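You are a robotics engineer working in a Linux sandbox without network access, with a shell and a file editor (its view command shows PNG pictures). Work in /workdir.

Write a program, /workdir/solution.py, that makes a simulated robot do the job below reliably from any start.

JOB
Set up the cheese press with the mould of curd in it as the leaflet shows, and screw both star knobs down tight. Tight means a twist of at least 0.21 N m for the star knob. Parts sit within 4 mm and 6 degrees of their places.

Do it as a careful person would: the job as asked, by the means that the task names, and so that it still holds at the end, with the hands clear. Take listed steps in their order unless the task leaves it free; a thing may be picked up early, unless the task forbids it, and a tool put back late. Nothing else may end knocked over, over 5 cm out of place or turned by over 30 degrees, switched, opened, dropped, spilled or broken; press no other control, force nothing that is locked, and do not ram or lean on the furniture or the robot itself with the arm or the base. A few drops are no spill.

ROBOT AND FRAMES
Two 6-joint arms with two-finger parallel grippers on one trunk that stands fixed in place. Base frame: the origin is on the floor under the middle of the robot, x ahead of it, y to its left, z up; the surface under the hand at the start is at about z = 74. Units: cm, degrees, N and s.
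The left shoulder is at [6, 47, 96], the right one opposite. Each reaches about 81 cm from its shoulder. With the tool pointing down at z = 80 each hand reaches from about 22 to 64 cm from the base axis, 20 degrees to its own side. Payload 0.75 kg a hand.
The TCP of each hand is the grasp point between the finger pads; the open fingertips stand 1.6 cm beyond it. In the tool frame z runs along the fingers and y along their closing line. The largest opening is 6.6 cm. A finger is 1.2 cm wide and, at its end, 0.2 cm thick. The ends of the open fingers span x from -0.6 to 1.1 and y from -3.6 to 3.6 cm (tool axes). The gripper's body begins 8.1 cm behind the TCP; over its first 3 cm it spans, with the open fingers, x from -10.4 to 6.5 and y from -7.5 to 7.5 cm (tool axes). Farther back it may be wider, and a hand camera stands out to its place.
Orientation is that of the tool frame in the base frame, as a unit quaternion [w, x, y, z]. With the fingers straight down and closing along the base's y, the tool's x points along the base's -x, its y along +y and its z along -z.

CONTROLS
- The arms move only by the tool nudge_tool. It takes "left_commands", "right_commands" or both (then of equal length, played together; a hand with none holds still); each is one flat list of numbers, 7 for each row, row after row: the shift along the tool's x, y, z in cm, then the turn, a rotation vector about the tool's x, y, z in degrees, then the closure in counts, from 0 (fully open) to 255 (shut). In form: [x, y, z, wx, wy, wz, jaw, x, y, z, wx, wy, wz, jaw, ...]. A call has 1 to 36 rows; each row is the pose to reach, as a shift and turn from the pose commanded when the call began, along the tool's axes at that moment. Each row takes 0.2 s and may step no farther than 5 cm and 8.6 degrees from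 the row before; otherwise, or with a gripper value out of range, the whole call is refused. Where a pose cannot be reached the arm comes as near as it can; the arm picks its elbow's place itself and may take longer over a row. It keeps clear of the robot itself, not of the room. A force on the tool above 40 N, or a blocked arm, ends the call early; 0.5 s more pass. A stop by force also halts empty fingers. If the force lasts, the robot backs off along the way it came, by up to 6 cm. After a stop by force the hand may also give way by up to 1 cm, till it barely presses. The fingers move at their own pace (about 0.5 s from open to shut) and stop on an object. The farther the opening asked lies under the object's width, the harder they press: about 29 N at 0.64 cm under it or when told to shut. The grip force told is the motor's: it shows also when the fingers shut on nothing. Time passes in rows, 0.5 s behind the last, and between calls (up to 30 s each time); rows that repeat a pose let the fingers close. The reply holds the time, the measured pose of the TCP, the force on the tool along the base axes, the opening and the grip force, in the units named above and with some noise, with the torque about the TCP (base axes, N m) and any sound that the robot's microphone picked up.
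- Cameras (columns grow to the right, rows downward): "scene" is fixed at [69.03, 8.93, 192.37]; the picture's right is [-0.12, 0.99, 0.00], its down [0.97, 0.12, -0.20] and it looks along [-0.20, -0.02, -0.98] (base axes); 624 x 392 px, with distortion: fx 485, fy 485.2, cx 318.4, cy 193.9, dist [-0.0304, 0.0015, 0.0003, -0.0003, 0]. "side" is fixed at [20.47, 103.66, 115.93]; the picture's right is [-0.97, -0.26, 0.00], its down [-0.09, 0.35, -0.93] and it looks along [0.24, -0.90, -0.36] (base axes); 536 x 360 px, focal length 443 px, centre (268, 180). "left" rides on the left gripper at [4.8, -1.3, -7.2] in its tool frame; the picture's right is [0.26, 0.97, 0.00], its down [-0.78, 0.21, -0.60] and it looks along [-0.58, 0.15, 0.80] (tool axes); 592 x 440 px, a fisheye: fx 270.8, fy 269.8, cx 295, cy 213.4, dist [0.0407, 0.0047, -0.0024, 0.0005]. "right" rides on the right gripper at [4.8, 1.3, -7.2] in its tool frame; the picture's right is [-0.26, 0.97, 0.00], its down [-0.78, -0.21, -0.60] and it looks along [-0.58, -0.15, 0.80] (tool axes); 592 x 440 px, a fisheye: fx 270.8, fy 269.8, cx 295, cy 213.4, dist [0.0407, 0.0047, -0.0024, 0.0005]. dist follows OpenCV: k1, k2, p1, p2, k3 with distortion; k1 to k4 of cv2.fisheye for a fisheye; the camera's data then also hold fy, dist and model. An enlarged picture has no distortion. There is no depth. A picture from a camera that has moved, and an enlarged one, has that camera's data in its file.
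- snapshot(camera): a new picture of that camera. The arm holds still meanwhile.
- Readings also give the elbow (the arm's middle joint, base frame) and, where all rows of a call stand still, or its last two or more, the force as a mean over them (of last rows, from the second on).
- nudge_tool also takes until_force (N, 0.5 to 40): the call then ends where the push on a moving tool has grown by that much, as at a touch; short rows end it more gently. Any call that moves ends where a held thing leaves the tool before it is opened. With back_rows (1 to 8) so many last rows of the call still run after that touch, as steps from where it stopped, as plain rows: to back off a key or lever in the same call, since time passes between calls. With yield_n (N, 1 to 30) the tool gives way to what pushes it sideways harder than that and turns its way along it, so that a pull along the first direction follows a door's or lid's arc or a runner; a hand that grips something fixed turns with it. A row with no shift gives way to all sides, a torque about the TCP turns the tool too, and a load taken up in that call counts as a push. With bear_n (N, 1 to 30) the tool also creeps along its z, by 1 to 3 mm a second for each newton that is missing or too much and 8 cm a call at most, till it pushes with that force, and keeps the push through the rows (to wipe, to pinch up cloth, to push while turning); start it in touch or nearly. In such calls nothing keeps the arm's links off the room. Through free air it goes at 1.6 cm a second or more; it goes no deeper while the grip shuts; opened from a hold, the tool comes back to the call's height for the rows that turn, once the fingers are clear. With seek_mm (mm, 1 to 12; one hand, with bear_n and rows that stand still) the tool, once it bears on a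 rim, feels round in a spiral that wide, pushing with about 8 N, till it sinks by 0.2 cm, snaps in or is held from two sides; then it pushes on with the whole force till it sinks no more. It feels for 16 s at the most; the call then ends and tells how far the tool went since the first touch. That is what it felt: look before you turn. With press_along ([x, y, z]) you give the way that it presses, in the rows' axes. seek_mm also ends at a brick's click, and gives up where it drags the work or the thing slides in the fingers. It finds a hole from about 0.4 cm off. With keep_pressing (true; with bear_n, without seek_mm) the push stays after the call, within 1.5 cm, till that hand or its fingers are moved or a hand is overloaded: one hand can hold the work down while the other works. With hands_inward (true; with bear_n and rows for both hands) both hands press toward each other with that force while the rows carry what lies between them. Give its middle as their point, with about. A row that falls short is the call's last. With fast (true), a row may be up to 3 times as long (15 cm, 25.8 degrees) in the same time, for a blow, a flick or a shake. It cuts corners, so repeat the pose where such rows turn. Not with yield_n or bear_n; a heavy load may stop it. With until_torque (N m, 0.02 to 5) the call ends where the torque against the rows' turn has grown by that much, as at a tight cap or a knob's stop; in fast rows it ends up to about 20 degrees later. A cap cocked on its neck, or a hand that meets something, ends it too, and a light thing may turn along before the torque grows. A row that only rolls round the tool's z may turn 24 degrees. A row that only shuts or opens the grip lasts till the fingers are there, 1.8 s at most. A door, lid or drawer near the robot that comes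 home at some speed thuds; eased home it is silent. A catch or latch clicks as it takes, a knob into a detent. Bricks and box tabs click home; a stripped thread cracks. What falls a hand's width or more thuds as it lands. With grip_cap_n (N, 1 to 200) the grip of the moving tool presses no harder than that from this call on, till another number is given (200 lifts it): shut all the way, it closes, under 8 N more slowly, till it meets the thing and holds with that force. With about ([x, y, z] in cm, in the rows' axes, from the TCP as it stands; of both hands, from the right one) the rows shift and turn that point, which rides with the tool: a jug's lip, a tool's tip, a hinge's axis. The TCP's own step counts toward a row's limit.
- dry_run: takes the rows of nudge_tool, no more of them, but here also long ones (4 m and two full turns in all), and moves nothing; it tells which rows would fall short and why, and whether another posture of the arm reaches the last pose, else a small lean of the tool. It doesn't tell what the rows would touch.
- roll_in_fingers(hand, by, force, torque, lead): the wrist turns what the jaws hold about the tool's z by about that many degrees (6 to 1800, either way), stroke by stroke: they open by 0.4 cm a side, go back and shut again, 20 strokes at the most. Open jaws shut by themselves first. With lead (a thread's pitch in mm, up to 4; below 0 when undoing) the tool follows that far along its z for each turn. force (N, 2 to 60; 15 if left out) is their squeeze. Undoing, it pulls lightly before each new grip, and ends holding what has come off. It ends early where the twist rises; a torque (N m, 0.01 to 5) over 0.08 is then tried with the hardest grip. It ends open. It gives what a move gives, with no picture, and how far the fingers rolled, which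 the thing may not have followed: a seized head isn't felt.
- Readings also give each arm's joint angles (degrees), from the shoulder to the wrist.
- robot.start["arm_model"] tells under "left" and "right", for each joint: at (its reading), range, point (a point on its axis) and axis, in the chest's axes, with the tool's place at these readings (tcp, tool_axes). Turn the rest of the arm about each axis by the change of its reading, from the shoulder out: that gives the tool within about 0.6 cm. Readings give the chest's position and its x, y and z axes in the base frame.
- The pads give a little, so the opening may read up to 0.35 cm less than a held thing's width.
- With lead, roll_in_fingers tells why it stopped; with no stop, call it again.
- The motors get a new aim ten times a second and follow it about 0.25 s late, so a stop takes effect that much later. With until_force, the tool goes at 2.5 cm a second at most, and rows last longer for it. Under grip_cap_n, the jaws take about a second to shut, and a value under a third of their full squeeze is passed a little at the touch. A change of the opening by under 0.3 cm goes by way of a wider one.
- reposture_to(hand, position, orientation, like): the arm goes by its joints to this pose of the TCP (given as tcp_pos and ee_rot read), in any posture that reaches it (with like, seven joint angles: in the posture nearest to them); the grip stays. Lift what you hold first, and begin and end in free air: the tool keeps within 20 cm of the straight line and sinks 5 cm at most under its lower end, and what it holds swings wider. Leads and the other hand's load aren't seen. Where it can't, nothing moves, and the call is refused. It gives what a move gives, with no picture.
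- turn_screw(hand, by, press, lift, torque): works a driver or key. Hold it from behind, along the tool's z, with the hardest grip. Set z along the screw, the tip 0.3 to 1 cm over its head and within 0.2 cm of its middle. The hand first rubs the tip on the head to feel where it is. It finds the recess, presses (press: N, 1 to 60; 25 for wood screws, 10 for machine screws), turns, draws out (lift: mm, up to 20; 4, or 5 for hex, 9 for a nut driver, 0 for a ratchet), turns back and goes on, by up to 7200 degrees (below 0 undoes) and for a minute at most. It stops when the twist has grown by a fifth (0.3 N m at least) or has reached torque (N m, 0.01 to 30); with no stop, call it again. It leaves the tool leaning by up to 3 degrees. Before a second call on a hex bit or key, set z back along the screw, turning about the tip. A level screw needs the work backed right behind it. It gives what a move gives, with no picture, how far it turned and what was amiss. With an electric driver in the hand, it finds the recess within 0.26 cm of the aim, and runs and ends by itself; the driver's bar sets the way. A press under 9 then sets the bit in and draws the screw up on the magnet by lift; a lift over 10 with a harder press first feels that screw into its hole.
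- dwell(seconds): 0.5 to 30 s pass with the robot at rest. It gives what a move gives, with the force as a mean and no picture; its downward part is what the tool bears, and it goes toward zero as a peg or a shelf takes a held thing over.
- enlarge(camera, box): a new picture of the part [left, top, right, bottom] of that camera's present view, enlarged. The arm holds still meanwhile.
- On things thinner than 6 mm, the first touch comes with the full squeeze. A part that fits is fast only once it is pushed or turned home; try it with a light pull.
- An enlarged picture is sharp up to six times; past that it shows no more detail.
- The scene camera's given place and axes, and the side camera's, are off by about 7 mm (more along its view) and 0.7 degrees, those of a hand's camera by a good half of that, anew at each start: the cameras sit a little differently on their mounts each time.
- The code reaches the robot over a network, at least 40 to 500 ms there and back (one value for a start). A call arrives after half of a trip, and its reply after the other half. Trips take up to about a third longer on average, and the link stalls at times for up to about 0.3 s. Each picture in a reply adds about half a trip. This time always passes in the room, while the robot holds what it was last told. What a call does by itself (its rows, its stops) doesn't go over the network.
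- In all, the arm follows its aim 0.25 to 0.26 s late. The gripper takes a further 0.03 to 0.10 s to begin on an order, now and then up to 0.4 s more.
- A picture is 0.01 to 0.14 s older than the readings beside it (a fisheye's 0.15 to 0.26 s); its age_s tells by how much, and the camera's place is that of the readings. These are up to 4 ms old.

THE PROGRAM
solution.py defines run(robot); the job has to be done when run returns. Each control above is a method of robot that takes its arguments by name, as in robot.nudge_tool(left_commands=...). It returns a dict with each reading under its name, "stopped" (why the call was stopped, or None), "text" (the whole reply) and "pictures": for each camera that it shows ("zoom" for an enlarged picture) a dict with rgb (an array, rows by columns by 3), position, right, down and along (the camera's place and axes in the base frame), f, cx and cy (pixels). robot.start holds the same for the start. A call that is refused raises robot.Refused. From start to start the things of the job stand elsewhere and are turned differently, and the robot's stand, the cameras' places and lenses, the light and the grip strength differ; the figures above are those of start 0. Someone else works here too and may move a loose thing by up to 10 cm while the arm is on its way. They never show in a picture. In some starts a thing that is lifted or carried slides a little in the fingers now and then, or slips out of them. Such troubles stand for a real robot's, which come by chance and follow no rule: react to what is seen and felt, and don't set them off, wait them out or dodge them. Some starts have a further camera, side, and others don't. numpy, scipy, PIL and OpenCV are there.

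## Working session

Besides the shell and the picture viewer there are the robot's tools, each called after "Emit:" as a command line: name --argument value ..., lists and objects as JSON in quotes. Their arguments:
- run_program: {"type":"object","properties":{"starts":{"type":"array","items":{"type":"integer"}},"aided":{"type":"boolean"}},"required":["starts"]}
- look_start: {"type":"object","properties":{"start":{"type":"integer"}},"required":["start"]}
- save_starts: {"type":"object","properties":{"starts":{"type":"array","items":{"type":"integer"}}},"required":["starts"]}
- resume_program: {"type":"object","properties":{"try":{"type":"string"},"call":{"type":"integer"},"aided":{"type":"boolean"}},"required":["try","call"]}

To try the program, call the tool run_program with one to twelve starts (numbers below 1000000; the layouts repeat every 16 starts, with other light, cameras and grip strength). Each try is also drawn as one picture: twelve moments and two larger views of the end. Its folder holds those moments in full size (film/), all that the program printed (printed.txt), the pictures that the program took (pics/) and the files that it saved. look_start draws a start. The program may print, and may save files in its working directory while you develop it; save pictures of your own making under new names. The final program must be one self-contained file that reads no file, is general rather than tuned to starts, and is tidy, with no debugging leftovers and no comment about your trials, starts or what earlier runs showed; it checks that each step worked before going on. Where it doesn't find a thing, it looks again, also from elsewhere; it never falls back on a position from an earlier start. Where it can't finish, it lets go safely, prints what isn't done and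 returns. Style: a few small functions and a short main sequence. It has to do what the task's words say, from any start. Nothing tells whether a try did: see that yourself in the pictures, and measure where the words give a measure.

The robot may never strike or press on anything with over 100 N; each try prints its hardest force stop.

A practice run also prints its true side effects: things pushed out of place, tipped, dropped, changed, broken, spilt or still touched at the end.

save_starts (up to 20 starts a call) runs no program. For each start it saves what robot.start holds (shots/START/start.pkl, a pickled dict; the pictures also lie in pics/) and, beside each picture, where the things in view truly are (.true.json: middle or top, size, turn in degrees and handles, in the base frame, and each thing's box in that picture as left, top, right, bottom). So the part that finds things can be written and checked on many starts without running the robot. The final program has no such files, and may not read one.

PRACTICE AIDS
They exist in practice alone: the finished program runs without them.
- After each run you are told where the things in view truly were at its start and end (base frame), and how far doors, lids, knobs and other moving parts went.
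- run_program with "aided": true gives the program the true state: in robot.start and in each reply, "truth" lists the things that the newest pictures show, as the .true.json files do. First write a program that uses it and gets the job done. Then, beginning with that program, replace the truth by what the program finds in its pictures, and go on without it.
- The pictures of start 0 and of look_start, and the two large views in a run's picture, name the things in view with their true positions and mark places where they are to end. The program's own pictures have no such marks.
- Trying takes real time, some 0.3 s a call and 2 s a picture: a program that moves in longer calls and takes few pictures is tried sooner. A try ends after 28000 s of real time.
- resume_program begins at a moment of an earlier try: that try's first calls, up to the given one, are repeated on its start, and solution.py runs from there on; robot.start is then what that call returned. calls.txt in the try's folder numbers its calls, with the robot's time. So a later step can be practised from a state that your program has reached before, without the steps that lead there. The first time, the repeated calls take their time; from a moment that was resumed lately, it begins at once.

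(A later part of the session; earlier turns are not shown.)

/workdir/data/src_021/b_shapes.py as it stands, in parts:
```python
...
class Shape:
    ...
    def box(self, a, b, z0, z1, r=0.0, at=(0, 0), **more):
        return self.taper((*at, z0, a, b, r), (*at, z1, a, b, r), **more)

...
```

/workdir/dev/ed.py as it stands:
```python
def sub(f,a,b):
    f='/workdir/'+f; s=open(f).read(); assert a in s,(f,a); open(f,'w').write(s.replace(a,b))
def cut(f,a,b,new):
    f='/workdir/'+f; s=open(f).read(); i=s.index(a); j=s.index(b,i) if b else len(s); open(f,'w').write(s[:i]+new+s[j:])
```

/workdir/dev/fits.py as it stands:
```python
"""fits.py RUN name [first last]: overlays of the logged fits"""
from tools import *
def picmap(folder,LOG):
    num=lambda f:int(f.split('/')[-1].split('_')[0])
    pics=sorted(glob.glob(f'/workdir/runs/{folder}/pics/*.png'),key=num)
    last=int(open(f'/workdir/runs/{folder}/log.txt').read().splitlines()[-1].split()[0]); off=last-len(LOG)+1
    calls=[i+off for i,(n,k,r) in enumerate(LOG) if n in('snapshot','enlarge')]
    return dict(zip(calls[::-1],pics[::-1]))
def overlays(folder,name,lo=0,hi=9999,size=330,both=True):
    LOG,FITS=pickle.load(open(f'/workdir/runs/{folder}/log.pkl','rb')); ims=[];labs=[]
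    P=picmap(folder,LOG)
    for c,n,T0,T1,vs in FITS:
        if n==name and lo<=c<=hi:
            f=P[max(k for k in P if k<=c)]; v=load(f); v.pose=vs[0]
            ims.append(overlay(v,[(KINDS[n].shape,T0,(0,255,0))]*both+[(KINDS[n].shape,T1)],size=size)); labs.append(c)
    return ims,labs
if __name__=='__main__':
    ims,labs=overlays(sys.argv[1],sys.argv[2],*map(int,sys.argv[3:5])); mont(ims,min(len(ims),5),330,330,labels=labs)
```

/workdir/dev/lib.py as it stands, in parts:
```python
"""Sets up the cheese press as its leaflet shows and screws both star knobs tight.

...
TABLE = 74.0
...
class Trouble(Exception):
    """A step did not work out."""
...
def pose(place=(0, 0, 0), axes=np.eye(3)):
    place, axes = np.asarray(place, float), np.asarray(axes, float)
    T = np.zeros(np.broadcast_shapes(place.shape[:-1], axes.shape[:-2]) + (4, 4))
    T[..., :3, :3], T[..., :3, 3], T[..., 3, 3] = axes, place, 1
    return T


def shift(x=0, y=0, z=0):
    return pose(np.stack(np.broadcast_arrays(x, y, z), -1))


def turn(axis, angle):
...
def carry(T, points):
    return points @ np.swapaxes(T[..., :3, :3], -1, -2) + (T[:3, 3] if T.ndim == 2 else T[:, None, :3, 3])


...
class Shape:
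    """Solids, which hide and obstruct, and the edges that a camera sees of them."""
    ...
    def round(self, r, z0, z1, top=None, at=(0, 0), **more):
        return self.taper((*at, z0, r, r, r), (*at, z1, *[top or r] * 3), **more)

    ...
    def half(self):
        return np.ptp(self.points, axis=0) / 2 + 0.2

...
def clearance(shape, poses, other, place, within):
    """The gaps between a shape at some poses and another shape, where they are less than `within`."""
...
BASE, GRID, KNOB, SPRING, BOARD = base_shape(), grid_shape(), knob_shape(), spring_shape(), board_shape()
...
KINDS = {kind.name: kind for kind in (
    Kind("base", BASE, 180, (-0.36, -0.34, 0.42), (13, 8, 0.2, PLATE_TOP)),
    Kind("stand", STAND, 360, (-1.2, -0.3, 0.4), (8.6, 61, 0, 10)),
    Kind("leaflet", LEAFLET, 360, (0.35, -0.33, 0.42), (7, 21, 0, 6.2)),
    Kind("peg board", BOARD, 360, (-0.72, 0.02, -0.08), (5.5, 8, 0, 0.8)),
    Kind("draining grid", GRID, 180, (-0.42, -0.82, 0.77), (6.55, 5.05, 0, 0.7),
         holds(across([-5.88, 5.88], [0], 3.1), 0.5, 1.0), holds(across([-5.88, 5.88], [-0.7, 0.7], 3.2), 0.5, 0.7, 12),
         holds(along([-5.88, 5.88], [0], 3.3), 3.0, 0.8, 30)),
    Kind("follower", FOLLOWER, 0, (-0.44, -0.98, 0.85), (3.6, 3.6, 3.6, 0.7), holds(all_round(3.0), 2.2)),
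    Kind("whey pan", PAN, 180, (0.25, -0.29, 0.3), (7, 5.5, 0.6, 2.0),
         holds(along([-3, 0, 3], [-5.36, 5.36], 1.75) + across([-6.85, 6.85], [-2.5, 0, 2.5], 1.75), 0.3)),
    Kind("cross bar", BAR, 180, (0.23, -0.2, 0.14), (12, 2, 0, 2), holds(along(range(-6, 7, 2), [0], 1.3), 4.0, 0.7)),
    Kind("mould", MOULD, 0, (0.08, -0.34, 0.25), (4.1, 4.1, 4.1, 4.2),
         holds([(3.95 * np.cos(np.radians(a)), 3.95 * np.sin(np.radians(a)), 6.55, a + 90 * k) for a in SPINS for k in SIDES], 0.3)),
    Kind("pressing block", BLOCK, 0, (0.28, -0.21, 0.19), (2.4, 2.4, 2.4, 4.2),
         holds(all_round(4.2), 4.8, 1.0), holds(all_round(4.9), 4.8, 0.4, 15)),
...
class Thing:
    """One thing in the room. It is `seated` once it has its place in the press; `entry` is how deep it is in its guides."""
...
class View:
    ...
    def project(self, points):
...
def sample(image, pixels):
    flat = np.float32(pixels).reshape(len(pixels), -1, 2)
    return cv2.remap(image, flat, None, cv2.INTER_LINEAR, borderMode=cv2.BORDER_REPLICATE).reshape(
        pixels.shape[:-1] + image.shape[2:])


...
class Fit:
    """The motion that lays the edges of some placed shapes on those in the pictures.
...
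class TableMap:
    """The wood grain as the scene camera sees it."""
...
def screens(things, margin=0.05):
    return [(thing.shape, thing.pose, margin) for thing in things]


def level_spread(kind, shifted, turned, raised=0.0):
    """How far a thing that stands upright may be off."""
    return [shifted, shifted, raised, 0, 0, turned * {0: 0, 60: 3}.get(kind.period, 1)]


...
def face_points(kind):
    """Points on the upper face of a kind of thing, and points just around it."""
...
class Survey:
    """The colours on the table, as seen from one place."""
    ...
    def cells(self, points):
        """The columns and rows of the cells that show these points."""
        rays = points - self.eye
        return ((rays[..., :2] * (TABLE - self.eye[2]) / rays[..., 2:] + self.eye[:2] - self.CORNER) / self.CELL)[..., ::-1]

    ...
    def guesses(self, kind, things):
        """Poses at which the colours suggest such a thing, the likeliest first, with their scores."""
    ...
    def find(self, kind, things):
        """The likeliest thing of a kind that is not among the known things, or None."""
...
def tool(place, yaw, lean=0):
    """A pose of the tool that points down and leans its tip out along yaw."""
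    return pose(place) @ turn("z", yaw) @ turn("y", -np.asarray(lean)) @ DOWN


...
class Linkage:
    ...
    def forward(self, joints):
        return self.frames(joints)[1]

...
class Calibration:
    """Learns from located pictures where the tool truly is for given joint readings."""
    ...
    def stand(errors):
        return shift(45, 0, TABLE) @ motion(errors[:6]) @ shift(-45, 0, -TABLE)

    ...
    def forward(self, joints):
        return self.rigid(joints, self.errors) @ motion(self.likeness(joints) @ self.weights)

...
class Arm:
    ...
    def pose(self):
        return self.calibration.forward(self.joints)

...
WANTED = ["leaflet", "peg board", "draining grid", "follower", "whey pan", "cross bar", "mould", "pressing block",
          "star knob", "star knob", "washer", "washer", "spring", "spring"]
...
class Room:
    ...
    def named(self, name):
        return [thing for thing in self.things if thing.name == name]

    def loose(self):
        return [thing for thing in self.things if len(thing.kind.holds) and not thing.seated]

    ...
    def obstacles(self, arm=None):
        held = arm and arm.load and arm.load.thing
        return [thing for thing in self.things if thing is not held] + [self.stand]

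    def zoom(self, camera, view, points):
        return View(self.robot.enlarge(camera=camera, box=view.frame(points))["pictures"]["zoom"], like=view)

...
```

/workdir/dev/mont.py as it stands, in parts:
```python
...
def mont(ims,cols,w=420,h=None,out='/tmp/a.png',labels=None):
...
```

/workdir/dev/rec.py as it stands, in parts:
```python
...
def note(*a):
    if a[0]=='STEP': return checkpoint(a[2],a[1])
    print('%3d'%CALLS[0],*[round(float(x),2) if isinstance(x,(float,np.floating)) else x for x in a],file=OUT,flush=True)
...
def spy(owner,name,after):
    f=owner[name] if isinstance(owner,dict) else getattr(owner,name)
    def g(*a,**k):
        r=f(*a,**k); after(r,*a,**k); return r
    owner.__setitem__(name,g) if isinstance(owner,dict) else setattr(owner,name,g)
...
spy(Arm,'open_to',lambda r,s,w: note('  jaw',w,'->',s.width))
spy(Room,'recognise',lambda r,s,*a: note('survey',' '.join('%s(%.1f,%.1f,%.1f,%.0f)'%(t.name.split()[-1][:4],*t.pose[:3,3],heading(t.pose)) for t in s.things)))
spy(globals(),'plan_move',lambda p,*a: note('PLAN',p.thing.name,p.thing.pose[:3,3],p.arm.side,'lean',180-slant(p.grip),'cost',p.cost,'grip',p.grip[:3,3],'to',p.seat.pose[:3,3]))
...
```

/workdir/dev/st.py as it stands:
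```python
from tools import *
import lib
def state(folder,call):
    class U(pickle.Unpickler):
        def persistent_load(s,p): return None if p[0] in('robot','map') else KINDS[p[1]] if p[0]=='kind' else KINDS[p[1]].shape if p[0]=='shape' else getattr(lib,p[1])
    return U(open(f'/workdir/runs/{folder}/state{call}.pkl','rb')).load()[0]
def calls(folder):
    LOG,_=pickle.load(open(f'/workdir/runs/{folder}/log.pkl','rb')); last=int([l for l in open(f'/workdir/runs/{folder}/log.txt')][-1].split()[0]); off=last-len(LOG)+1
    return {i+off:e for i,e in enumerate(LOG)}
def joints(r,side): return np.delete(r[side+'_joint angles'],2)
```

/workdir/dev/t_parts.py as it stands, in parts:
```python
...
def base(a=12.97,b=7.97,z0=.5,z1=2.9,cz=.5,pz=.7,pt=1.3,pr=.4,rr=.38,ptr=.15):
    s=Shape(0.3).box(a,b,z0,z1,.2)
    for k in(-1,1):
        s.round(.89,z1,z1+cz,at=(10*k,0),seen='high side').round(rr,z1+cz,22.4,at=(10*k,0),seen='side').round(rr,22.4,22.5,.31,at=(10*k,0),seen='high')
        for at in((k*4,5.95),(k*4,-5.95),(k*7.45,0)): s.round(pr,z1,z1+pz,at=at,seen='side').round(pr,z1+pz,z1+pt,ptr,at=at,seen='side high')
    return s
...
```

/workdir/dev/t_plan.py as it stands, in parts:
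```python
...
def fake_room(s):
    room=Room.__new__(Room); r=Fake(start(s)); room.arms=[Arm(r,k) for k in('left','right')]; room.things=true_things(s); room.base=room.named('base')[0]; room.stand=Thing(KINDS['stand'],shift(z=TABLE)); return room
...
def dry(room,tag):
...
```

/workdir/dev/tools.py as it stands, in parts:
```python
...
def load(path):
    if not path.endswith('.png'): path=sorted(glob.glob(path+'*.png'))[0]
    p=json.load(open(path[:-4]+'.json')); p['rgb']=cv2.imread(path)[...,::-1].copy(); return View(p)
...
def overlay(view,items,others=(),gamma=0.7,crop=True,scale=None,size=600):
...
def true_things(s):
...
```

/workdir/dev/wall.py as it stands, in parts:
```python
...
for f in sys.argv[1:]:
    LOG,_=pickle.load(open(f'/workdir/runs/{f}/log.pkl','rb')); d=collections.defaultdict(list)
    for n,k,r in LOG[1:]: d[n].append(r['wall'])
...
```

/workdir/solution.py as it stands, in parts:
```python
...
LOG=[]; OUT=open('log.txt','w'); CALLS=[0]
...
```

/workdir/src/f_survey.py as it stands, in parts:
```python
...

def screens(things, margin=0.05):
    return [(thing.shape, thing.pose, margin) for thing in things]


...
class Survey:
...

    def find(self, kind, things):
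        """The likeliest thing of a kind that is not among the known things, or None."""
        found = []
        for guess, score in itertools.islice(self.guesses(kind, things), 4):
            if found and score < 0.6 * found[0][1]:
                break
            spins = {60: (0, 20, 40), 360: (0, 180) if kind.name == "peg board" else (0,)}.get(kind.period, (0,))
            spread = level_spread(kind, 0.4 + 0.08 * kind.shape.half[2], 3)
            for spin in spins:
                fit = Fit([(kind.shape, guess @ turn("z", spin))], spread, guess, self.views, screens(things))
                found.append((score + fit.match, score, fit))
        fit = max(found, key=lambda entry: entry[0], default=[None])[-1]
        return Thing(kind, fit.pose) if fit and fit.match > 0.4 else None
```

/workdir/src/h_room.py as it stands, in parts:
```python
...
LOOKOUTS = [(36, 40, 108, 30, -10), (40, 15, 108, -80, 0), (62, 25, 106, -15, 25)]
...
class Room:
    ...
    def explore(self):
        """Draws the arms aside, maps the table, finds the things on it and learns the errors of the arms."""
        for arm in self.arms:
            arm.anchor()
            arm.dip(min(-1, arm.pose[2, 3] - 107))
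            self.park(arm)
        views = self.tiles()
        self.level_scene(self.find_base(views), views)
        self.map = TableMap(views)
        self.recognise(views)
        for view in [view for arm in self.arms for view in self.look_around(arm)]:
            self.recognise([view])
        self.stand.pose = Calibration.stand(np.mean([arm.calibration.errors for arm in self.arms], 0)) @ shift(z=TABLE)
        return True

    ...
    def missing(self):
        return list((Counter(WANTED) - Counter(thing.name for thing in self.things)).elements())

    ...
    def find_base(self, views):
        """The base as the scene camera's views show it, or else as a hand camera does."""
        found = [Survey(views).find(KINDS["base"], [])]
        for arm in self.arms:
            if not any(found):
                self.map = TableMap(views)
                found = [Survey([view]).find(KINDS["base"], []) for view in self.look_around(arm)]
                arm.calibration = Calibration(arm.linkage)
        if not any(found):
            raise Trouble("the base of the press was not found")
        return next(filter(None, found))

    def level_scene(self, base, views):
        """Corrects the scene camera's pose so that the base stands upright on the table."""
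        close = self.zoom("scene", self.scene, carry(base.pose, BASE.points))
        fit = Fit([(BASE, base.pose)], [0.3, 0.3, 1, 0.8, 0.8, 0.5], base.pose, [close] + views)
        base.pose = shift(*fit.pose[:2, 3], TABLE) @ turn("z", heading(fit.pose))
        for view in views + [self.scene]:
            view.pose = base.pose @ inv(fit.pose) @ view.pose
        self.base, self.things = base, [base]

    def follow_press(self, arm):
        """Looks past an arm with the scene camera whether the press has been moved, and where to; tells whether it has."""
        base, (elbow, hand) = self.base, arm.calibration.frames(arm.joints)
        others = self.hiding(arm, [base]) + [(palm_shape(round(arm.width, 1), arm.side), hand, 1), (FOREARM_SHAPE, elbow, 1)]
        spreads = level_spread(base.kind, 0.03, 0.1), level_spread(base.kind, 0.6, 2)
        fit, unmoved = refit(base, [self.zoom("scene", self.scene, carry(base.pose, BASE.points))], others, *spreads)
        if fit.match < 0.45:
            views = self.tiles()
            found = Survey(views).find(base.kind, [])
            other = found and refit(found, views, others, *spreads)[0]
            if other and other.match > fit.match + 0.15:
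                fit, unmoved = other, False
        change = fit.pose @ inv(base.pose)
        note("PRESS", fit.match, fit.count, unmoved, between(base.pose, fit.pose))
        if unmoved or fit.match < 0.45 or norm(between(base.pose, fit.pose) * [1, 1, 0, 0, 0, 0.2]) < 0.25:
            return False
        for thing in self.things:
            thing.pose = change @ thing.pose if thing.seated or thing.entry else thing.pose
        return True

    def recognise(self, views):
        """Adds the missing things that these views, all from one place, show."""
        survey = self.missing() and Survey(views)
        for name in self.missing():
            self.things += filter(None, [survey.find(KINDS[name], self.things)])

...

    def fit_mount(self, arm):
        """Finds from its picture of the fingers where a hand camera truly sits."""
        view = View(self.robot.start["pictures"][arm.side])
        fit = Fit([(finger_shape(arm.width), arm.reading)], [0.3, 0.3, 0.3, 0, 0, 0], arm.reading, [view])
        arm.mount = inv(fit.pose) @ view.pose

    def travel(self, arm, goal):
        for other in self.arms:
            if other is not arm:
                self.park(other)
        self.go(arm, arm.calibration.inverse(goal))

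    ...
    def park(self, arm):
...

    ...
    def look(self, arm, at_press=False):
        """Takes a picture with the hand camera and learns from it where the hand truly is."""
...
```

```bash
cd /workdir/dev && cat > t_plan2.py <<'E'
from st import *
from t_plan import dry
for a in sys.argv[1:]:
    f,c=a.split(':'); S=sorted(int(p.split('state')[-1][:-4]) for p in glob.glob(f'/workdir/runs/{f}/state*.pkl'))
    room=state(f,S[int(c)]); room.stand=Thing(KINDS['stand'],Calibration.stand(np.mean([arm.calibration.errors for arm in room.arms],0))@shift(z=TABLE))
    dry(room,a)
E
cat > t_plan3.py <<'E'
from t_plan import *
rng=np.random.default_rng(int(sys.argv[1]))
for _ in range(int(sys.argv[2])):
    s=int(rng.integers(16)); room=fake_room(s)
    while True:
        t=room.loose()[rng.integers(12)]; a=rng.uniform(0,6.28); d=rng.uniform(4,10); T=shift(d*np.cos(a),d*np.sin(a))@t.pose@turn('z',rng.uniform(-30,30)); T[2,3]=74
        if min(norm(T[:2,3]-[6,k*47]) for k in (-1,1))>70 or abs(T[1,3])>55: continue
        if all(clearance(t.shape,T[None],o.shape,o.pose,3)[0]>1 for o in room.obstacles() if o is not t): break
    t.pose=T; dry(room,'%d %s(%.0f,%.0f)'%(s,t.name,*T[:2,3]))
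E
python3 t_plan2.py 021_start1:-1 021_start9:-1 021_start9:0 021_start15:0; (timeout 500 python3 t_plan3.py 1 40 > /tmp/p1.txt & timeout 500 python3 t_plan3.py 2 40 > /tmp/p2.txt; wait); cat /tmp/p1.txt /tmp/p2.txt | wc -l;  cat /tmp/p1.txt /tmp/p2.txt | grep -e '!!' -e '\[' | grep -v '^3 .*bar:\[spring\]r35/45>(31,8)>l0/1>(35,4)>r0/0 spri:r20/10 spri:r0/1 wash:r20/11 wash:r0/1 knob:r25/14 knob:r0/1' | cut -c1-330
```

```text
021_start1:-1 2s foll:r10/9 bloc:r10/6 bar:l0/1>(31,8)>r5/6 spri:r0/1 spri:r30/20 wash:r0/1 wash:r30/17 knob:r0/1 knob:r40/22 r40/20/sw32 r0/0/sw92
021_start9:-1 2s knob:r25/32 knob:r45/52>(27,-12)>l20/14 l0/0/sw92 r5/5/sw92
021_start9:0 12s pan:l0/0 grid:l50/63 moul:r0/1 foll:r10/6 bloc:r35/19 bar:l5/4 spri:r5/4 spri:r50/29 wash:r0/1 wash:r50/27 knob:r25/32 knob:r45/64>(27,20)>l0/1 l0/0/sw92 r5/6/sw92
80Traceback (most recent call last):
  File "/workdir/dev/t_plan.py", line 17, in dry
    p=plan_move(room,n,seat,seats[-1]); t=p.thing; o+=('' if t.name==n else '[%s]'%t.name)+'%s%d/%d'%(p.arm.side[0],lean(p),p.cost); t.pose=p.seat.pose; t.pose[2,3]-=.4*(t.name=='washer' and not p.seat.carrier)
  File "/workdir/dev/lib.py", line 1441, in plan_move
    raise Trouble(f"no way was found to bring the {name} to its place" if parts else f"the {name} was not found")
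lib.Trouble: the spring was not found

During handling of the above exception, another exception occurred:

Traceback (most recent call last):
  File "/workdir/dev/t_plan2.py", line 6, in <module>
    dry(room,a)
    ~~~^^^^^^^^
  File "/workdir/dev/t_plan.py", line 22, in dry
    t=[t for t in room.loose() if t.name==n][0]; o+='!!!!!(%.0f,%.0f)'%tuple(t.pose[:2,3]); t.pose=seat.pose; t.seated=True
      ~~~~~~~~~~~~~~~~~~~~~~~~~~~~~~~~~~~~~~^^^
IndexError: list index out of range
```

```bash
cd /workdir/dev && cat > t_look.py <<'E'
from st import *
from fits import picmap
f=sys.argv[1]; LOG,FITS=pickle.load(open(f'/workdir/runs/{f}/log.pkl','rb')); P=picmap(f,LOG); C=calls(f); room=state(f,33)
tr=C[0][2].get('truth',[]); print([(t['name'],t['centre']) for t in tr if 'spring' in t['name']],[t.pose[:2,3] for t in room.named('spring')])
ims=[]
for c in sorted(P):
    if 13<c<=33:
        side=C[c][1]['camera']; arm=room.arms[side=='right']; v=load(P[c]); v.pose=arm.calibration.forward(joints(C[c-1][2],side))@arm.mount
        t0=time.time(); S=Survey([v]); out=[]; items=[]
        for n in ('spring','washer','star knob','pressing block','follower','cross bar','mould','whey pan','draining grid','base'):
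            known=[t for t in room.things if t.name!=n]
            for k in range(2 if n in('spring','washer','star knob') else 1):
                t=S.find(KINDS[n],known)
                if t:
                    known.append(t); d=min([norm(t.pose[:2,3]-o.pose[:2,3]) for o in room.named(n)]); out.append('%s(%.0f,%.0f)%.1f'%(n.split()[-1][:4],*t.pose[:2,3],d)); items.append((t.shape,t.pose))
        print(c,side,'%.0fs'%(time.time()-t0),*out); ims.append(overlay(v,items or [(BASE,room.base.pose)],crop=False,size=592))
mont(ims,3,592,440)
E
python3 t_look.py 021_start15
```

```text
[('spring', [60.5, -34.5, 75.6]), ('spring', [73.2, -28.9, 75.6])] [array([ 58.487, -34.833])]
16 left 3s bar(52,48)0.1 pan(36,32)0.0 base(42,13)0.1
19 left 4s wash(61,-23)1.0 wash(55,-23)1.0 knob(67,-22)0.2 bloc(58,-2)0.0 foll(41,-30)0.1 bar(81,34)32.5 grid(68,34)0.1 base(42,13)0.0
22 left 1s knob(67,-22)0.1 bar(82,37)32.0 grid(68,34)0.0
26 right 3s wash(55,-22)0.1 wash(60,-22)0.0 knob(45,-14)0.1 bloc(58,-2)0.1 foll(41,-30)0.1
29 right 5s spri(59,-35)0.3 spri(37,21)60.1 wash(60,-22)0.1 wash(55,-22)0.1 knob(67,-22)0.1 knob(45,-14)0.0 bloc(58,-2)0.1 bar(52,48)0.2 moul(33,-6)0.1 pan(36,32)0.4 base(42,13)0.1
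32 right 2s spri(71,-29)13.9 knob(67,-22)0.1
```

View /tmp/a.png

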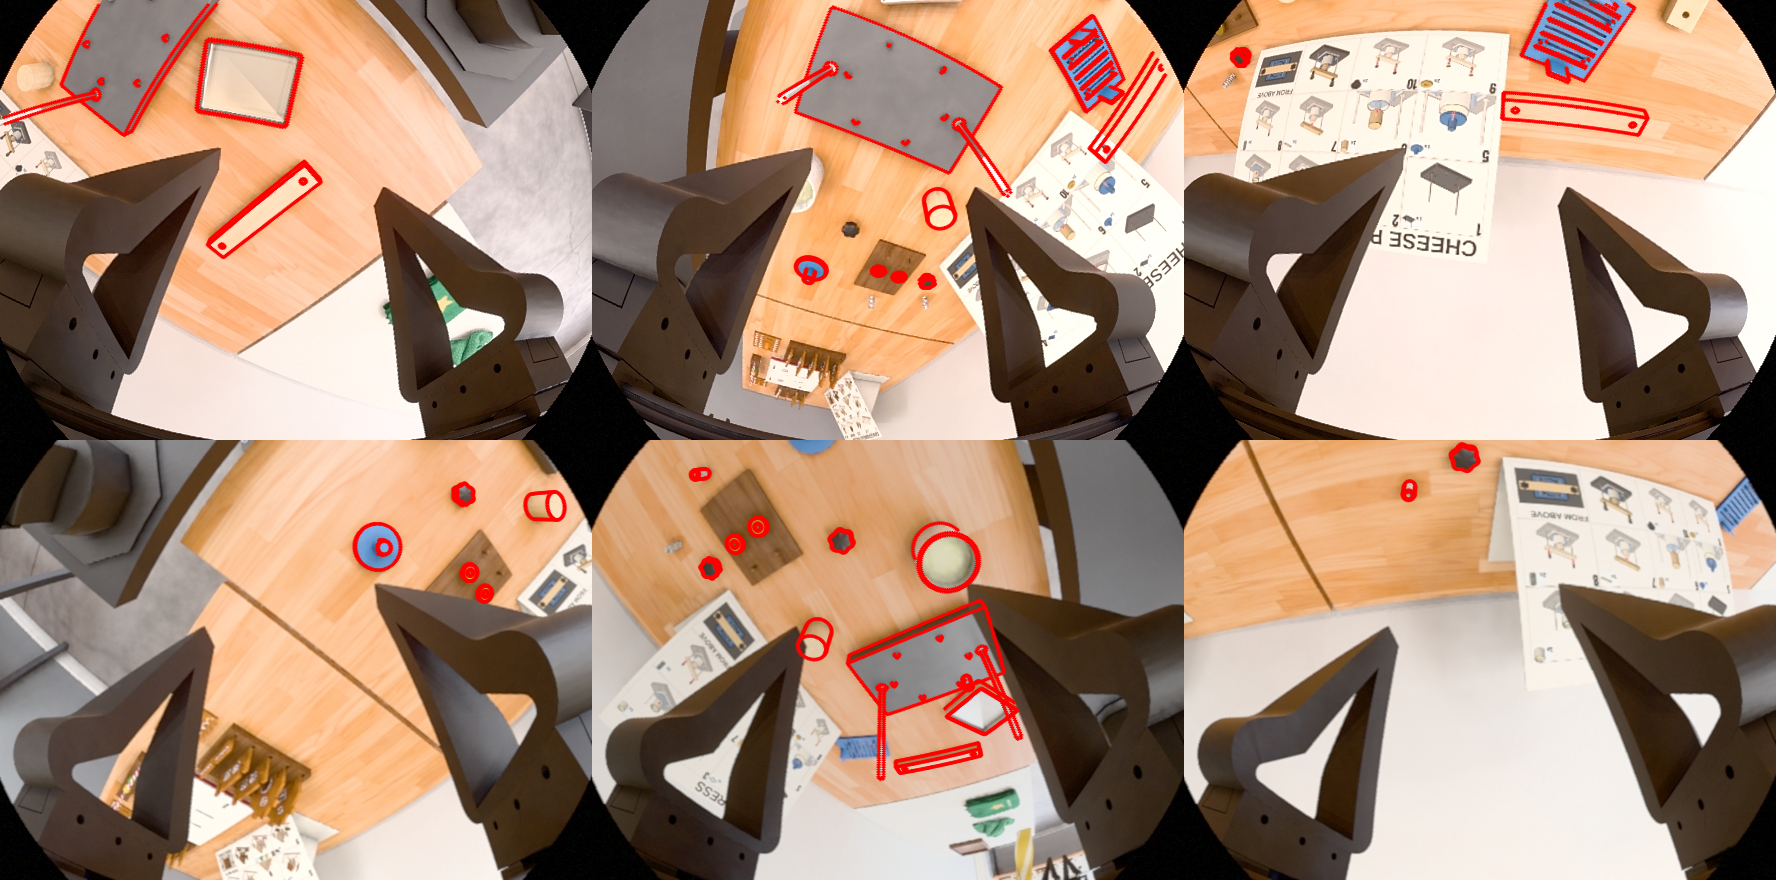

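```bash
cd /workdir/dev && cat > t_miss.py <<'E'
from st import *
from fits import picmap
import itertools
ims=[]
for f in sys.argv[1:]:
    LOG,FITS=pickle.load(open(f'/workdir/runs/{f}/log.pkl','rb')); P=picmap(f,LOG); C=calls(f); room=state(f,min(int(p.split('state')[-1][:-4]) for p in glob.glob(f'/workdir/runs/{f}/state*.pkl')))
    cs=[c for c in sorted(P) if C[c][0]=='enlarge'][:6]; views=[load(P[c]) for c in cs]
    for v in views: v.pose=room.scene.pose@inv(room.scene.told)@v.told
    S=Survey(views); known=[t for t in room.things if t.name!='spring']; K=KINDS['spring']; out=[]
    for g,score in itertools.islice(S.guesses(K,known),4):
        fit=Fit([(K.shape,g)],level_spread(K,.4+.08*K.shape.half[2],3),g,views,screens(known)); out.append('(%.0f,%.0f) s%.2f m%.2f n%d'%(*g[:2,3],score,fit.match,fit.count))
        if len(out)<3:
            v=max(views,key=lambda v:-norm(v.project(g[:3,3])-v.size/2)); ims.append(overlay(v,[(K.shape,fit.pose)],size=200,gamma=1))
    print(f,*out,sep=' | ')
mont(ims,8,200,200)
E
python3 t_miss.py 021_start{15,1,6,9,10,12,13,14}
```

```text
021_start15 | (58,-35) s0.55 m0.76 n339 | (30,12) s0.48 m0.31 n238 | (40,20) s0.44 m0.24 n330 | (47,20) s0.42 m0.21 n246
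021_start1 | (32,-35) s0.58 m0.82 n112 | (54,-51) s0.45 m0.74 n218 | (30,-0) s0.44 m0.32 n117 | (30,-7) s0.43 m0.46 n54
021_start6 | (42,-41) s0.64 m0.79 n117 | (59,-26) s0.62 m0.84 n357 | (31,-2) s0.55 m0.20 n168 | (33,3) s0.53 m0.31 n113
021_start9 | (38,-28) s0.71 m0.77 n345 | (66,-44) s0.61 m0.66 n124 | (34,17) s0.41 m0.50 n240 | (30,-8) s0.37 m0.35 n234
021_start10 | (40,-36) s0.71 m0.76 n214 | (55,-26) s0.55 m0.82 n324 | (21,27) s0.50 m0.20 n126 | (29,57) s0.42 m0.28 n108
021_start12 | (44,-31) s0.77 m0.80 n166 | (85,-33) s0.58 m0.56 n45 | (40,-40) s0.50 m0.78 n115 | (31,-8) s0.49 m0.27 n115
021_start13 | (47,-47) s0.69 m0.78 n214 | (54,-63) s0.66 m0.84 n107 | (34,68) s0.45 m0.20 n80 | (34,-5) s0.43 m0.33 n168
021_start14 | (47,-25) s0.78 m0.78 n419 | (65,-32) s0.75 m0.77 n351 | (54,16) s0.59 m0.21 n258 | (46,15) s0.52 m0.26 n428
```

View /tmp/a.png

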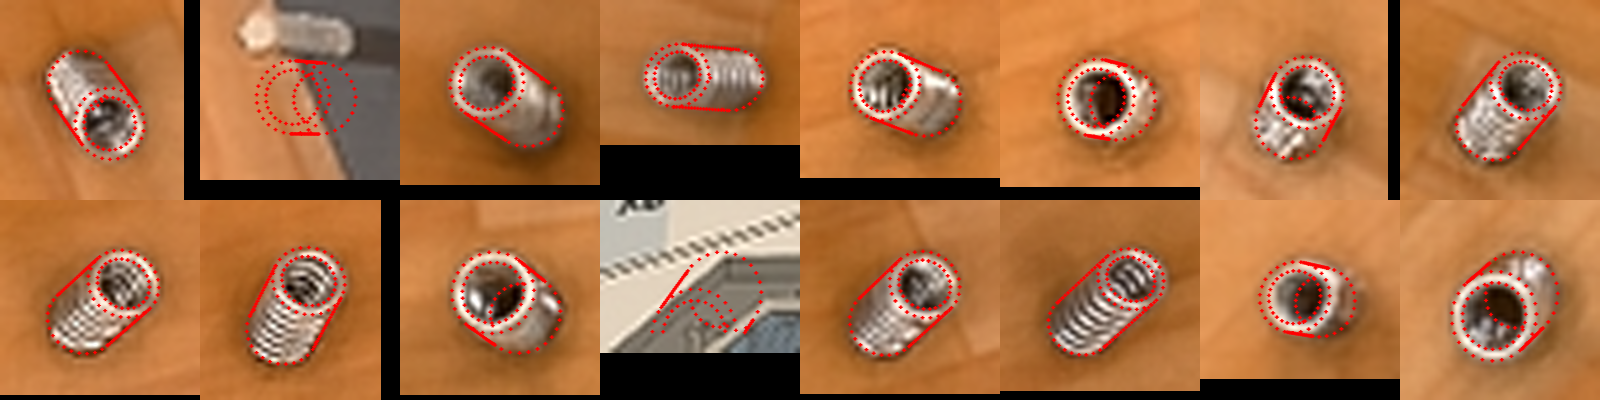

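```bash
cd /workdir && ls dev data data/sv0 | tr '\n' ' '; for f in dev/t_sur*.py dev/t_sv*.py; do [ -f $f ] && cat $f; done; for r in runs/*; do echo $r $(ls $r/pics 2>/dev/null | wc -l); done | tr '\n' ';'; df -h /workdir | tail -1
```

```text
data: hand parts src_021 sv0 sv1 sv10 sv11 sv12 sv2 sv3 sv4 sv5 sv6 sv7 sv8 sv9  data/sv0: log.pkl pics  dev: an1.py an2.py an3.py an_joint.py an_tau.py base0.py basefit.py basefit2.py build.py cam0.py ed.py fits.py kin.py lib.py loc0.py mont.py ov2.py peaks.py probe.py rec.py show.sh slips.py st.py stack.py standchk.py t_base.py t_col.py t_dims.py t_find.py t_finger.py t_knob.py t_look.py t_miss.py t_parts.py t_parts2.py t_plan.py t_plan2.py t_plan3.py t_reach.py t_spring.py t_stand.py tools.py tr.py wall.py x_a.py x_b.py x_c.py x_d.py x_e.py x_survey.py runs/002_start0 0;runs/004_start0 0;runs/005_start0 0;runs/006_start0 0;runs/007_start0 0;runs/008_start0 0;runs/008_start16 0;runs/009_start0 98;runs/009_start16 22;runs/010_start0 18;runs/010_start1 18;runs/010_start10 18;runs/010_start11 18;runs/010_start2 38;runs/010_start3 18;runs/010_start4 18;runs/010_start5 18;runs/010_start6 18;runs/010_start7 18;runs/010_start8 18;runs/010_start9 18;runs/011_start0 50;runs/012_start0 74;runs/013_start0 2;runs/014_start0 30;runs/015_start0 62;runs/016_start0 32;runs/017_start0 496;runs/017_start5 360;runs/018_start0 106;runs/018_start11 104;runs/018_start2 106;runs/018_start4 8;runs/018_start5 58;runs/018_start8 8;runs/019_start2 42;runs/019_start4 42;runs/019_start5 42;runs/019_start8 42;runs/020_start4 254;runs/020_start5 406;runs/020_start8 330;runs/021_start1 148;runs/021_start10 316;runs/021_start12 268;runs/021_start13 330;runs/021_start14 350;runs/021_start15 380;runs/021_start6 252;runs/021_start9 304;/dev/vda        252G  2.9G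   79G   4% /
```

```bash
cd /workdir && cat dev/t_find.py dev/x_survey.py; sed -n 1,25p dev/t_col.py
```

```text
from tools import *
def test(folder,s):
    vs=[load(f) for f in sorted(glob.glob(f'{folder}/pics/*zoom.png'))[:7]]; TT=true_things(s); T=[t for t in TT if t.name=='base'][0].pose
    f=Fit([(BASE,T)],[1,1,1,.5,.5,1],T,vs); fix=T@inv(f.pose)
    for v in vs: v.pose=fix@v.pose
    t0=time.time(); S=Survey(vs[:-1]); things=[]; out=[]
    for n in ['base']+WANTED:
        t=S.find(KINDS[n],things)
        if t is None: out.append(f'{n[:5]}:NONE{S.last}'); continue
        things.append(t); c=sorted([u for u in TT if u.name==n],key=lambda u:norm(u.pose[:3,3]-t.pose[:3,3])); b=max(S.last,key=sum); e=-1
        if c: e=norm(c[0].pose[:3,3]-t.pose[:3,3]); TT.remove(c[0])
        out.append(f'{n.split()[-1][:3]}:{b[0]*10:.0f}/{b[1]*10:.0f}'+('!!%.1f'%e+str(S.last)+str(t.pose[:3,3].round()) if e>.7 else '')+('?%d'%len(S.last) if n=='spring' and len(S.last)>1+(things[-2].name!='spring') else ''))
    print(s,round(time.time()-t0,1),' '.join(out),flush=True)
if __name__=='__main__':
    for s in range(13): test(f'/workdir/data/sv{s}',s%12)
def main(robot):
    arms=[Arm(robot,s) for s in('left','right')]
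    for a in arms: a.anchor()
    for a in arms:
        k=np.sign(a.linkage.shoulder[1]); T=a.pose.copy(); T[2,3]=max(T[2,3],104); a.move(T)
        goal=a.linkage.inverse(tool([30,k*70,108],k*44,0)); a.follow(np.linspace(a.joints,goal,40)[1:]); print(a.side,goal,a.joints-goal)
    scene=View(robot.start['pictures']['scene'])
    xs,ys=np.linspace(18,84,3),np.linspace(-62,66,3)
    for i,j in itertools.product(range(2),range(2)):
        P=np.array([[x,y,TABLE] for x in xs[i:i+2] for y in ys[j:j+2]])
        robot.enlarge(camera='scene',box=scene.frame(P))
    t=[t for t in robot.start['truth'] if t['name']=='press base'][0]
    P=carry(pose(t['centre'])@turn('z',t['yaw']+90),np.array([[x,y,-11] for x in(-14,14) for y in(-9,9)]+[[x,0,12] for x in (-11,11)])); print(t)
    robot.enlarge(camera='scene',box=scene.frame(P))
    if t['centre'][0]>52:
      for a in arms:
        for w in (6.6,5,3.5,2,1): a.open_to(w); a.rest(); robot.snapshot(camera=a.side)
from tools import *
D={}; ims=[]
for s in range(13):
    vs=[load(f) for f in sorted(glob.glob(f'/workdir/data/sv{s}/pics/*zoom.png'))[:7]]; TT=true_things(s%12); T=[t for t in TT if t.name=='base'][0].pose
    f=Fit([(BASE,T)],[1,1,1,.5,.5,1],T,vs); fix=T@inv(f.pose)
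    for v in vs: v.pose=fix@v.pose
    S=Survey(vs[:-1])
    for t in TT:
        c=sample(S.colours,S.cells(carry(t.pose,face_points(t.kind)[0]))); D.setdefault(t.name,[]).append(np.r_[np.median(c,0),c.std(0)])
    if s in(0,1,10,11): ims.append(mosaic(vs[:-1],[from_above(v,v.rgb,S.CORNER,S.CELLS,S.CELL) for v in vs[:-1]],S.CORNER,S.CELLS,S.CELL)[...,::-1].copy())
for n,v in D.items():
    v=np.array(v); print('%-15s'%n,np.array(KINDS[n].colour),'min',v[:,:3].min(0).round(2),'max',v[:,:3].max(0).round(2),'within',v[:,3:].mean(0).round(2))
mont(ims,2,720,390)
```

```bash
cd /workdir/dev && cat > t_find.py <<'E'
from st import *
from fits import picmap
def cases():
    for s in range(13):
        vs=[load(f) for f in sorted(glob.glob(f'/workdir/data/sv{s}/pics/*zoom.png'))[:7]]; yield 'sv%d'%s,vs,vs[:-1],s%12
    for f in sorted(glob.glob('/workdir/runs/0[12]*')):
        n=f.split('/')[-1]
        if n[:3]<'017': continue
        z=sorted(glob.glob(f+'/pics/*zoom.png'),key=lambda p:int(p.split('/')[-1].split('_')[0]))
        if len(z)>=7: vs=[load(p) for p in z[:7]]; yield n,vs,vs[:6],int(n.split('start')[1])%16
def prepared():
    for n,vs,tiles,s in cases():
        TT=true_things(s); T=[t for t in TT if t.name=='base'][0].pose
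        f=Fit([(BASE,T)],[1,1,1,.5,.5,1],T,vs); fix=T@inv(f.pose)
        for v in vs: v.pose=fix@v.pose
        yield n,tiles,TT,s
if __name__=='__main__':
  R=[]
  for i,(n,tiles,TT,s) in enumerate(prepared()):
    if i%2!=int(sys.argv[1]): continue
    S=Survey(tiles)
    for name in dict.fromkeys(WANTED):
        K=KINDS[name]; known=[t for t in TT if t.name!=name]; mine=[t for t in TT if t.name==name]
        if name=='leaflet': continue
        for rank,(g,score) in enumerate(itertools.islice(S.guesses(K,known),10 if K.radius<3 else 3)):
            spins={60:(0,20,40),360:(0,180)}.get(K.period,(0,))
            fit=max((Fit([(K.shape,g@turn('z',a))],level_spread(K,.4+.08*K.shape.half[2],3),g,tiles,screens(known)) for a in spins),key=lambda f:f.match)
            R.append((n,name,rank,score,fit.match,fit.count,min([norm(t.pose[:2,3]-fit.pose[:2,3]) for t in mine]+[99]),fit.pose[:2,3]))
  pickle.dump(R,open(f'/tmp/find{sys.argv[1]}.pkl','wb'))
E
(python3 t_find.py 0 & python3 t_find.py 1; wait); python3 - <<'E'
import pickle,numpy as np
R=sum((pickle.load(open(f'/tmp/find{i}.pkl','rb')) for i in (0,1)),[]); print(len({r[0] for r in R}),'cases')
for name in dict.fromkeys(r[1] for r in R):
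    T=np.array([r[2:6] for r in R if r[1]==name and r[6]<.8]); F=np.array([r[2:6] for r in R if r[1]==name and r[6]>2.5]).reshape(-1,4)
    print('%-15s'%name,len(T),'rank max',T[:,0].max(),'score',np.percentile(T[:,1],[0,5,50]).round(2),'match',np.percentile(T[:,2],[0,5,50]).round(2),'n',T[:,3].min(),'| false',len(F),len(F) and (np.sort(F[:,2])[::-1][:6].round(2),F[np.argsort(-F[:,2])[:6],3],F[np.argsort(-F[:,2])[:6],1].round(2)))
E
```

```text
34 cases
peg board       29 rank max 0.0 score [0.46 0.52 0.63] match [0.77 0.8  0.85] n 283.0 | false 73 (array([0.86, 0.84, 0.82, 0.81, 0.81, 0.48]), array([419., 581., 231., 346., 346., 238.]), array([0.61, 0.63, 0.7 , 0.71, 0.71, 0.36]))
draining grid   34 rank max 0.0 score [0.59 0.66 0.74] match [0.76 0.76 0.82] n 459.0 | false 68 (array([0.58, 0.58, 0.58, 0.57, 0.55, 0.54]), array([1114.,  910., 1276., 1105.,  865., 1135.]), array([0.36, 0.35, 0.36, 0.42, 0.24, 0.22]))
follower        34 rank max 0.0 score [0.34 0.47 0.81] match [0.79 0.8  0.83] n 214.0 | false 0 0
whey pan        34 rank max 1.0 score [0.56 0.58 0.72] match [0.57 0.58 0.79] n 299.0 | false 68 (array([0.65, 0.65, 0.58, 0.57, 0.52, 0.52]), array([356., 356., 696., 494., 201., 363.]), array([0.35, 0.35, 0.48, 0.41, 0.7 , 0.52]))
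cross bar       34 rank max 0.0 score [0.61 0.67 0.8 ] match [0.68 0.73 0.84] n 344.0 | false 54 (array([0.75, 0.71, 0.69, 0.68, 0.68, 0.68]), array([577., 415., 591., 504., 562., 602.]), array([0.74, 0.76, 0.69, 0.73, 0.58, 0.73]))
mould           34 rank max 0.0 score [0.34 0.37 0.51] match [0.74 0.74 0.81] n 214.0 | false 68 (array([0.41, 0.4 , 0.35, 0.35, 0.35, 0.34]), array([514., 665., 512., 255., 372., 372.]), array([0.33, 0.34, 0.27, 0.3 , 0.28, 0.28]))
pressing block  34 rank max 1.0 score [0.38 0.4  0.75] match [0.62 0.63 0.84] n 135.0 | false 304 (array([0.62, 0.62, 0.62, 0.58, 0.55, 0.5 ]), array([ 44.,  44.,  44., 135., 405., 116.]), array([0.32, 0.32, 0.31, 0.27, 0.26, 0.23]))
star knob       68 rank max 1.0 score [0.42 0.47 0.66] match [0.79 0.81 0.91] n 137.0 | false 271 (array([0.75, 0.63, 0.62, 0.57, 0.57, 0.56]), array([ 52., 330., 323.,  98.,  90.,  83.]), array([0.29, 0.22, 0.22, 0.31, 0.31, 0.28]))
washer          59 rank max 1.0 score [0.32 0.68 0.77] match [0.82 0.83 0.89] n 148.0 | false 0 0
spring          68 rank max 2.0 score [0.44 0.46 0.64] match [0.43 0.65 0.77] n 84.0 | false 264 (array([0.62, 0.61, 0.59, 0.51, 0.51, 0.51]), array([ 50.,  37.,  62., 100., 111., 240.]), array([0.39, 0.43, 0.36, 0.36, 0.43, 0.41]))
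```

```bash
cd /workdir && python3 - <<'E'
import sys; sys.path.insert(0,'/workdir/dev')
from ed import *
cut('src/f_survey.py','    def find(self',None,'''    def find(self, kind, things):
        """The likeliest thing of a kind that is not among the known things, as its merit and the thing."""
        best = 0.0, None
        spread = level_spread(kind, 0.4 + 0.08 * kind.shape.half[2], 3)
        spins = {60: (0, 20, 40), 360: (0, 180) if kind.name == "peg board" else (0,)}.get(kind.period, (0,))
        for guess, score in itertools.islice(self.guesses(kind, things), 10 if kind.radius < 3 else 4):
            if best[0] > score + 1.7:
                break
            for spin in spins:
                fit = Fit([(kind.shape, guess @ turn("z", spin))], spread, guess, self.views, screens(things))
                merit = score + 2 * fit.match * min(1, fit.count / 100)
                best = (merit, Thing(kind, fit.pose)) if merit > best[0] else best
        return best


def likeliest(surveys, kind, things, least):
    """The best find of these surveys if it has so much merit, else None."""
    merit, thing = max((survey.find(kind, things) for survey in surveys), key=lambda find: find[0])
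    return thing if merit > least else None


''')
sub('src/f_survey.py','def screens(','SURE, LIKELY = 1.6, 1.2\n\n\ndef screens(')
sub('src/h_room.py','''        self.recognise(views)
        for view in [view for arm in self.arms for view in self.look_around(arm)]:
            self.recognise([view])
''','''        self.search(views)
''')
cut('src/h_room.py','        found = [Survey(views)','    def level_scene','''        surveys = [Survey(views)]
        base = likeliest(surveys, KINDS["base"], [], LIKELY)
        for arm in self.arms:
            if not base:
                self.map = TableMap(views)
                base = likeliest(self.look_around(arm), KINDS["base"], [], LIKELY)
                arm.calibration = Calibration(arm.linkage)
        if not base:
            raise Trouble("the base of the press was not found")
        return base

''')
sub('src/h_room.py','''        surveys = [Survey(views)]
        base = likeliest(surveys, KINDS''','''        base = likeliest([Survey(views)], KINDS''')
sub('src/h_room.py','found = Survey(views).find(base.kind, [])','found = likeliest([Survey(views)], base.kind, [], LIKELY)')
cut('src/h_room.py','    def recognise','    def fit_mount','''    def recognise(self, surveys, least):
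        for name in self.missing():
            self.things += filter(None, [likeliest(surveys, KINDS[name], self.things, least)])

    def search(self, views):
        """Finds the missing things in views of the scene camera, and with the hand cameras where these leave doubt."""
        surveys = [Survey(views)]
        self.recognise(surveys, SURE)
        for arm in self.arms:
            if self.missing() or not len(arm.calibration.joints):
                surveys += self.look_around(arm)
        self.recognise(surveys, LIKELY)

    def survey(self):
        """Finds anew all things that are not in the press."""
        for arm in self.arms:
            self.park(arm)
        self.follow_press(self.arms[0])
        self.things = [thing for thing in self.things if thing.seated or thing.entry]
        self.search(self.tiles())

    def look_around(self, arm):
        """Surveys the table from a few postures high over it, which also teach the errors of the arm."""
        k, surveys = np.sign(arm.linkage.shoulder[1]), []
        for x, y, z, yaw, lean in LOOKOUTS:
            self.travel(arm, tool((x, k * y, z), k * yaw, lean))
            surveys.append(Survey([self.look(arm)]))
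        self.park(arm)
        return surveys

''')
sub('dev/rec.py',"spy(Room,'recognise',","spy(Room,'search',")
sub('dev/rec.py',"spy(Room,'search',","spy(Survey,'find',lambda r,s,k,*a: r[0]<1.75 and note('  find',k.name,r[0],r[1] and r[1].pose[:3,3]))\nspy(Room,'search',")
E
python3 dev/build.py && cd dev && cat > t_find2.py <<'E'
from t_find import *
for i,(n,tiles,TT,s) in enumerate(prepared()):
    if i%2!=int(sys.argv[1]): continue
    t0=time.time(); S=Survey(tiles); things=[]; out=[]
    for name in ['base']+WANTED:
        m,t=S.find(KINDS[name],things); e=min([norm(u.pose[:2,3]-t.pose[:2,3]) for u in TT if u.name==name]+[99]) if t else -1
        if m>SURE: things.append(t)
        if m<1.8 or .7<e<99: out.append('%s:%.2f/%.1f'%(name.split()[-1],m,e))
    print(n,'%.0fs'%(time.time()-t0),*out,end=' ; ')
E
(python3 t_find2.py 0 > /tmp/p1.txt & python3 t_find2.py 1 > /tmp/p2.txt; wait); cat /tmp/p1.txt /tmp/p2.txt
```

```text
sv0 8s block:1.62/0.1 ; sv2 9s spring:1.63/0.4 ; sv4 9s ; sv6 9s ; sv8 11s ; sv10 9s ; sv12 9s block:1.67/0.1 ; 017_start5 13s ; 018_start11 6s ; 018_start5 12s ; 019_start4 9s ; 019_start8 12s ; 020_start5 12s ; 021_start1 9s ; 021_start12 12s ; 021_start14 11s ; 021_start6 9s ; sv1 8s ; sv3 9s block:2.45/0.8 ; sv5 8s ; sv7 8s ; sv9 8s ; sv11 7s ; 017_start0 9s block:1.68/0.1 ; 018_start0 9s block:1.68/0.1 ; 018_start2 13s ; 019_start2 13s ; 019_start5 11s ; 020_start4 10s ; 020_start8 12s ; 021_start10 9s ; 021_start13 9s ; 021_start15 11s spring:1.11/49.2 ; 021_start9 11s ; 
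```

```bash
cd /workdir/dev && cat > t_x.py <<'E'
from t_find import *
ims=[]
for n,tiles,TT,s in prepared():
    if n in('021_start15','sv2','sv0'):
        S=Survey(tiles)
        for t in TT:
            if t.name=='spring' and n!='sv0' or t.name=='pressing block' and n=='sv0':
                v=max(tiles,key=lambda v:-norm(v.project(t.pose[:3,3])-v.size/2)); ims.append(overlay(v,[(Shape(1).box(4,4,0,.1),t.pose)],size=300,gamma=1))
                c=sample(S.colours,S.cells(carry(t.pose,face_points(t.kind)[0]))); print(n,t.pose[:2,3],np.median(c,0),c.std(0))
                print([(g[:2,3].round(),round(float(sc),2)) for g,sc in itertools.islice(S.guesses(t.kind,[u for u in TT if u.name!=t.name]),14)]) if n[0]=='0' else 0
mont(ims,5,300,300)
E
python3 t_x.py
```

```text
sv0 [29.5 -9.1] [ 0.32  -0.217  0.207] [0.137 0.039 0.054]
sv2 [ 24.6 -34.1] [ 0.012 -0.241  0.29 ] [0.133 0.045 0.051]
sv2 [ 72.5 -40.7] [ 0.081 -0.284  0.408] [0.121 0.063 0.076]
021_start15 [ 60.5 -34.5] [ 0.034 -0.292  0.442] [0.213 0.045 0.053]
[(array([ 60., -35.]), 0.55), (array([32., 12.]), 0.49), (array([41., 21.]), 0.44), (array([32., 20.]), 0.43), (array([31., 17.]), 0.43), (array([47., 21.]), 0.43), (array([49., 21.]), 0.42), (array([39., 21.]), 0.42), (array([ 18., -36.]), 0.42), (array([44., 21.]), 0.41), (array([32.,  6.]), 0.4), (array([31., 19.]), 0.4), (array([ 18., -21.]), 0.39), (array([56.,  7.]), 0.38)]
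021_start15 [ 73.2 -28.9] [ 0.076 -0.297  0.435] [0.187 0.055 0.063]
[(array([ 60., -35.]), 0.55), (array([32., 12.]), 0.49), (array([41., 21.]), 0.44), (array([32., 20.]), 0.43), (array([31., 17.]), 0.43), (array([47., 21.]), 0.43), (array([49., 21.]), 0.42), (array([39., 21.]), 0.42), (array([ 18., -36.]), 0.42), (array([44., 21.]), 0.41), (array([32.,  6.]), 0.4), (array([31., 19.]), 0.4), (array([ 18., -21.]), 0.39), (array([56.,  7.]), 0.38)]
```

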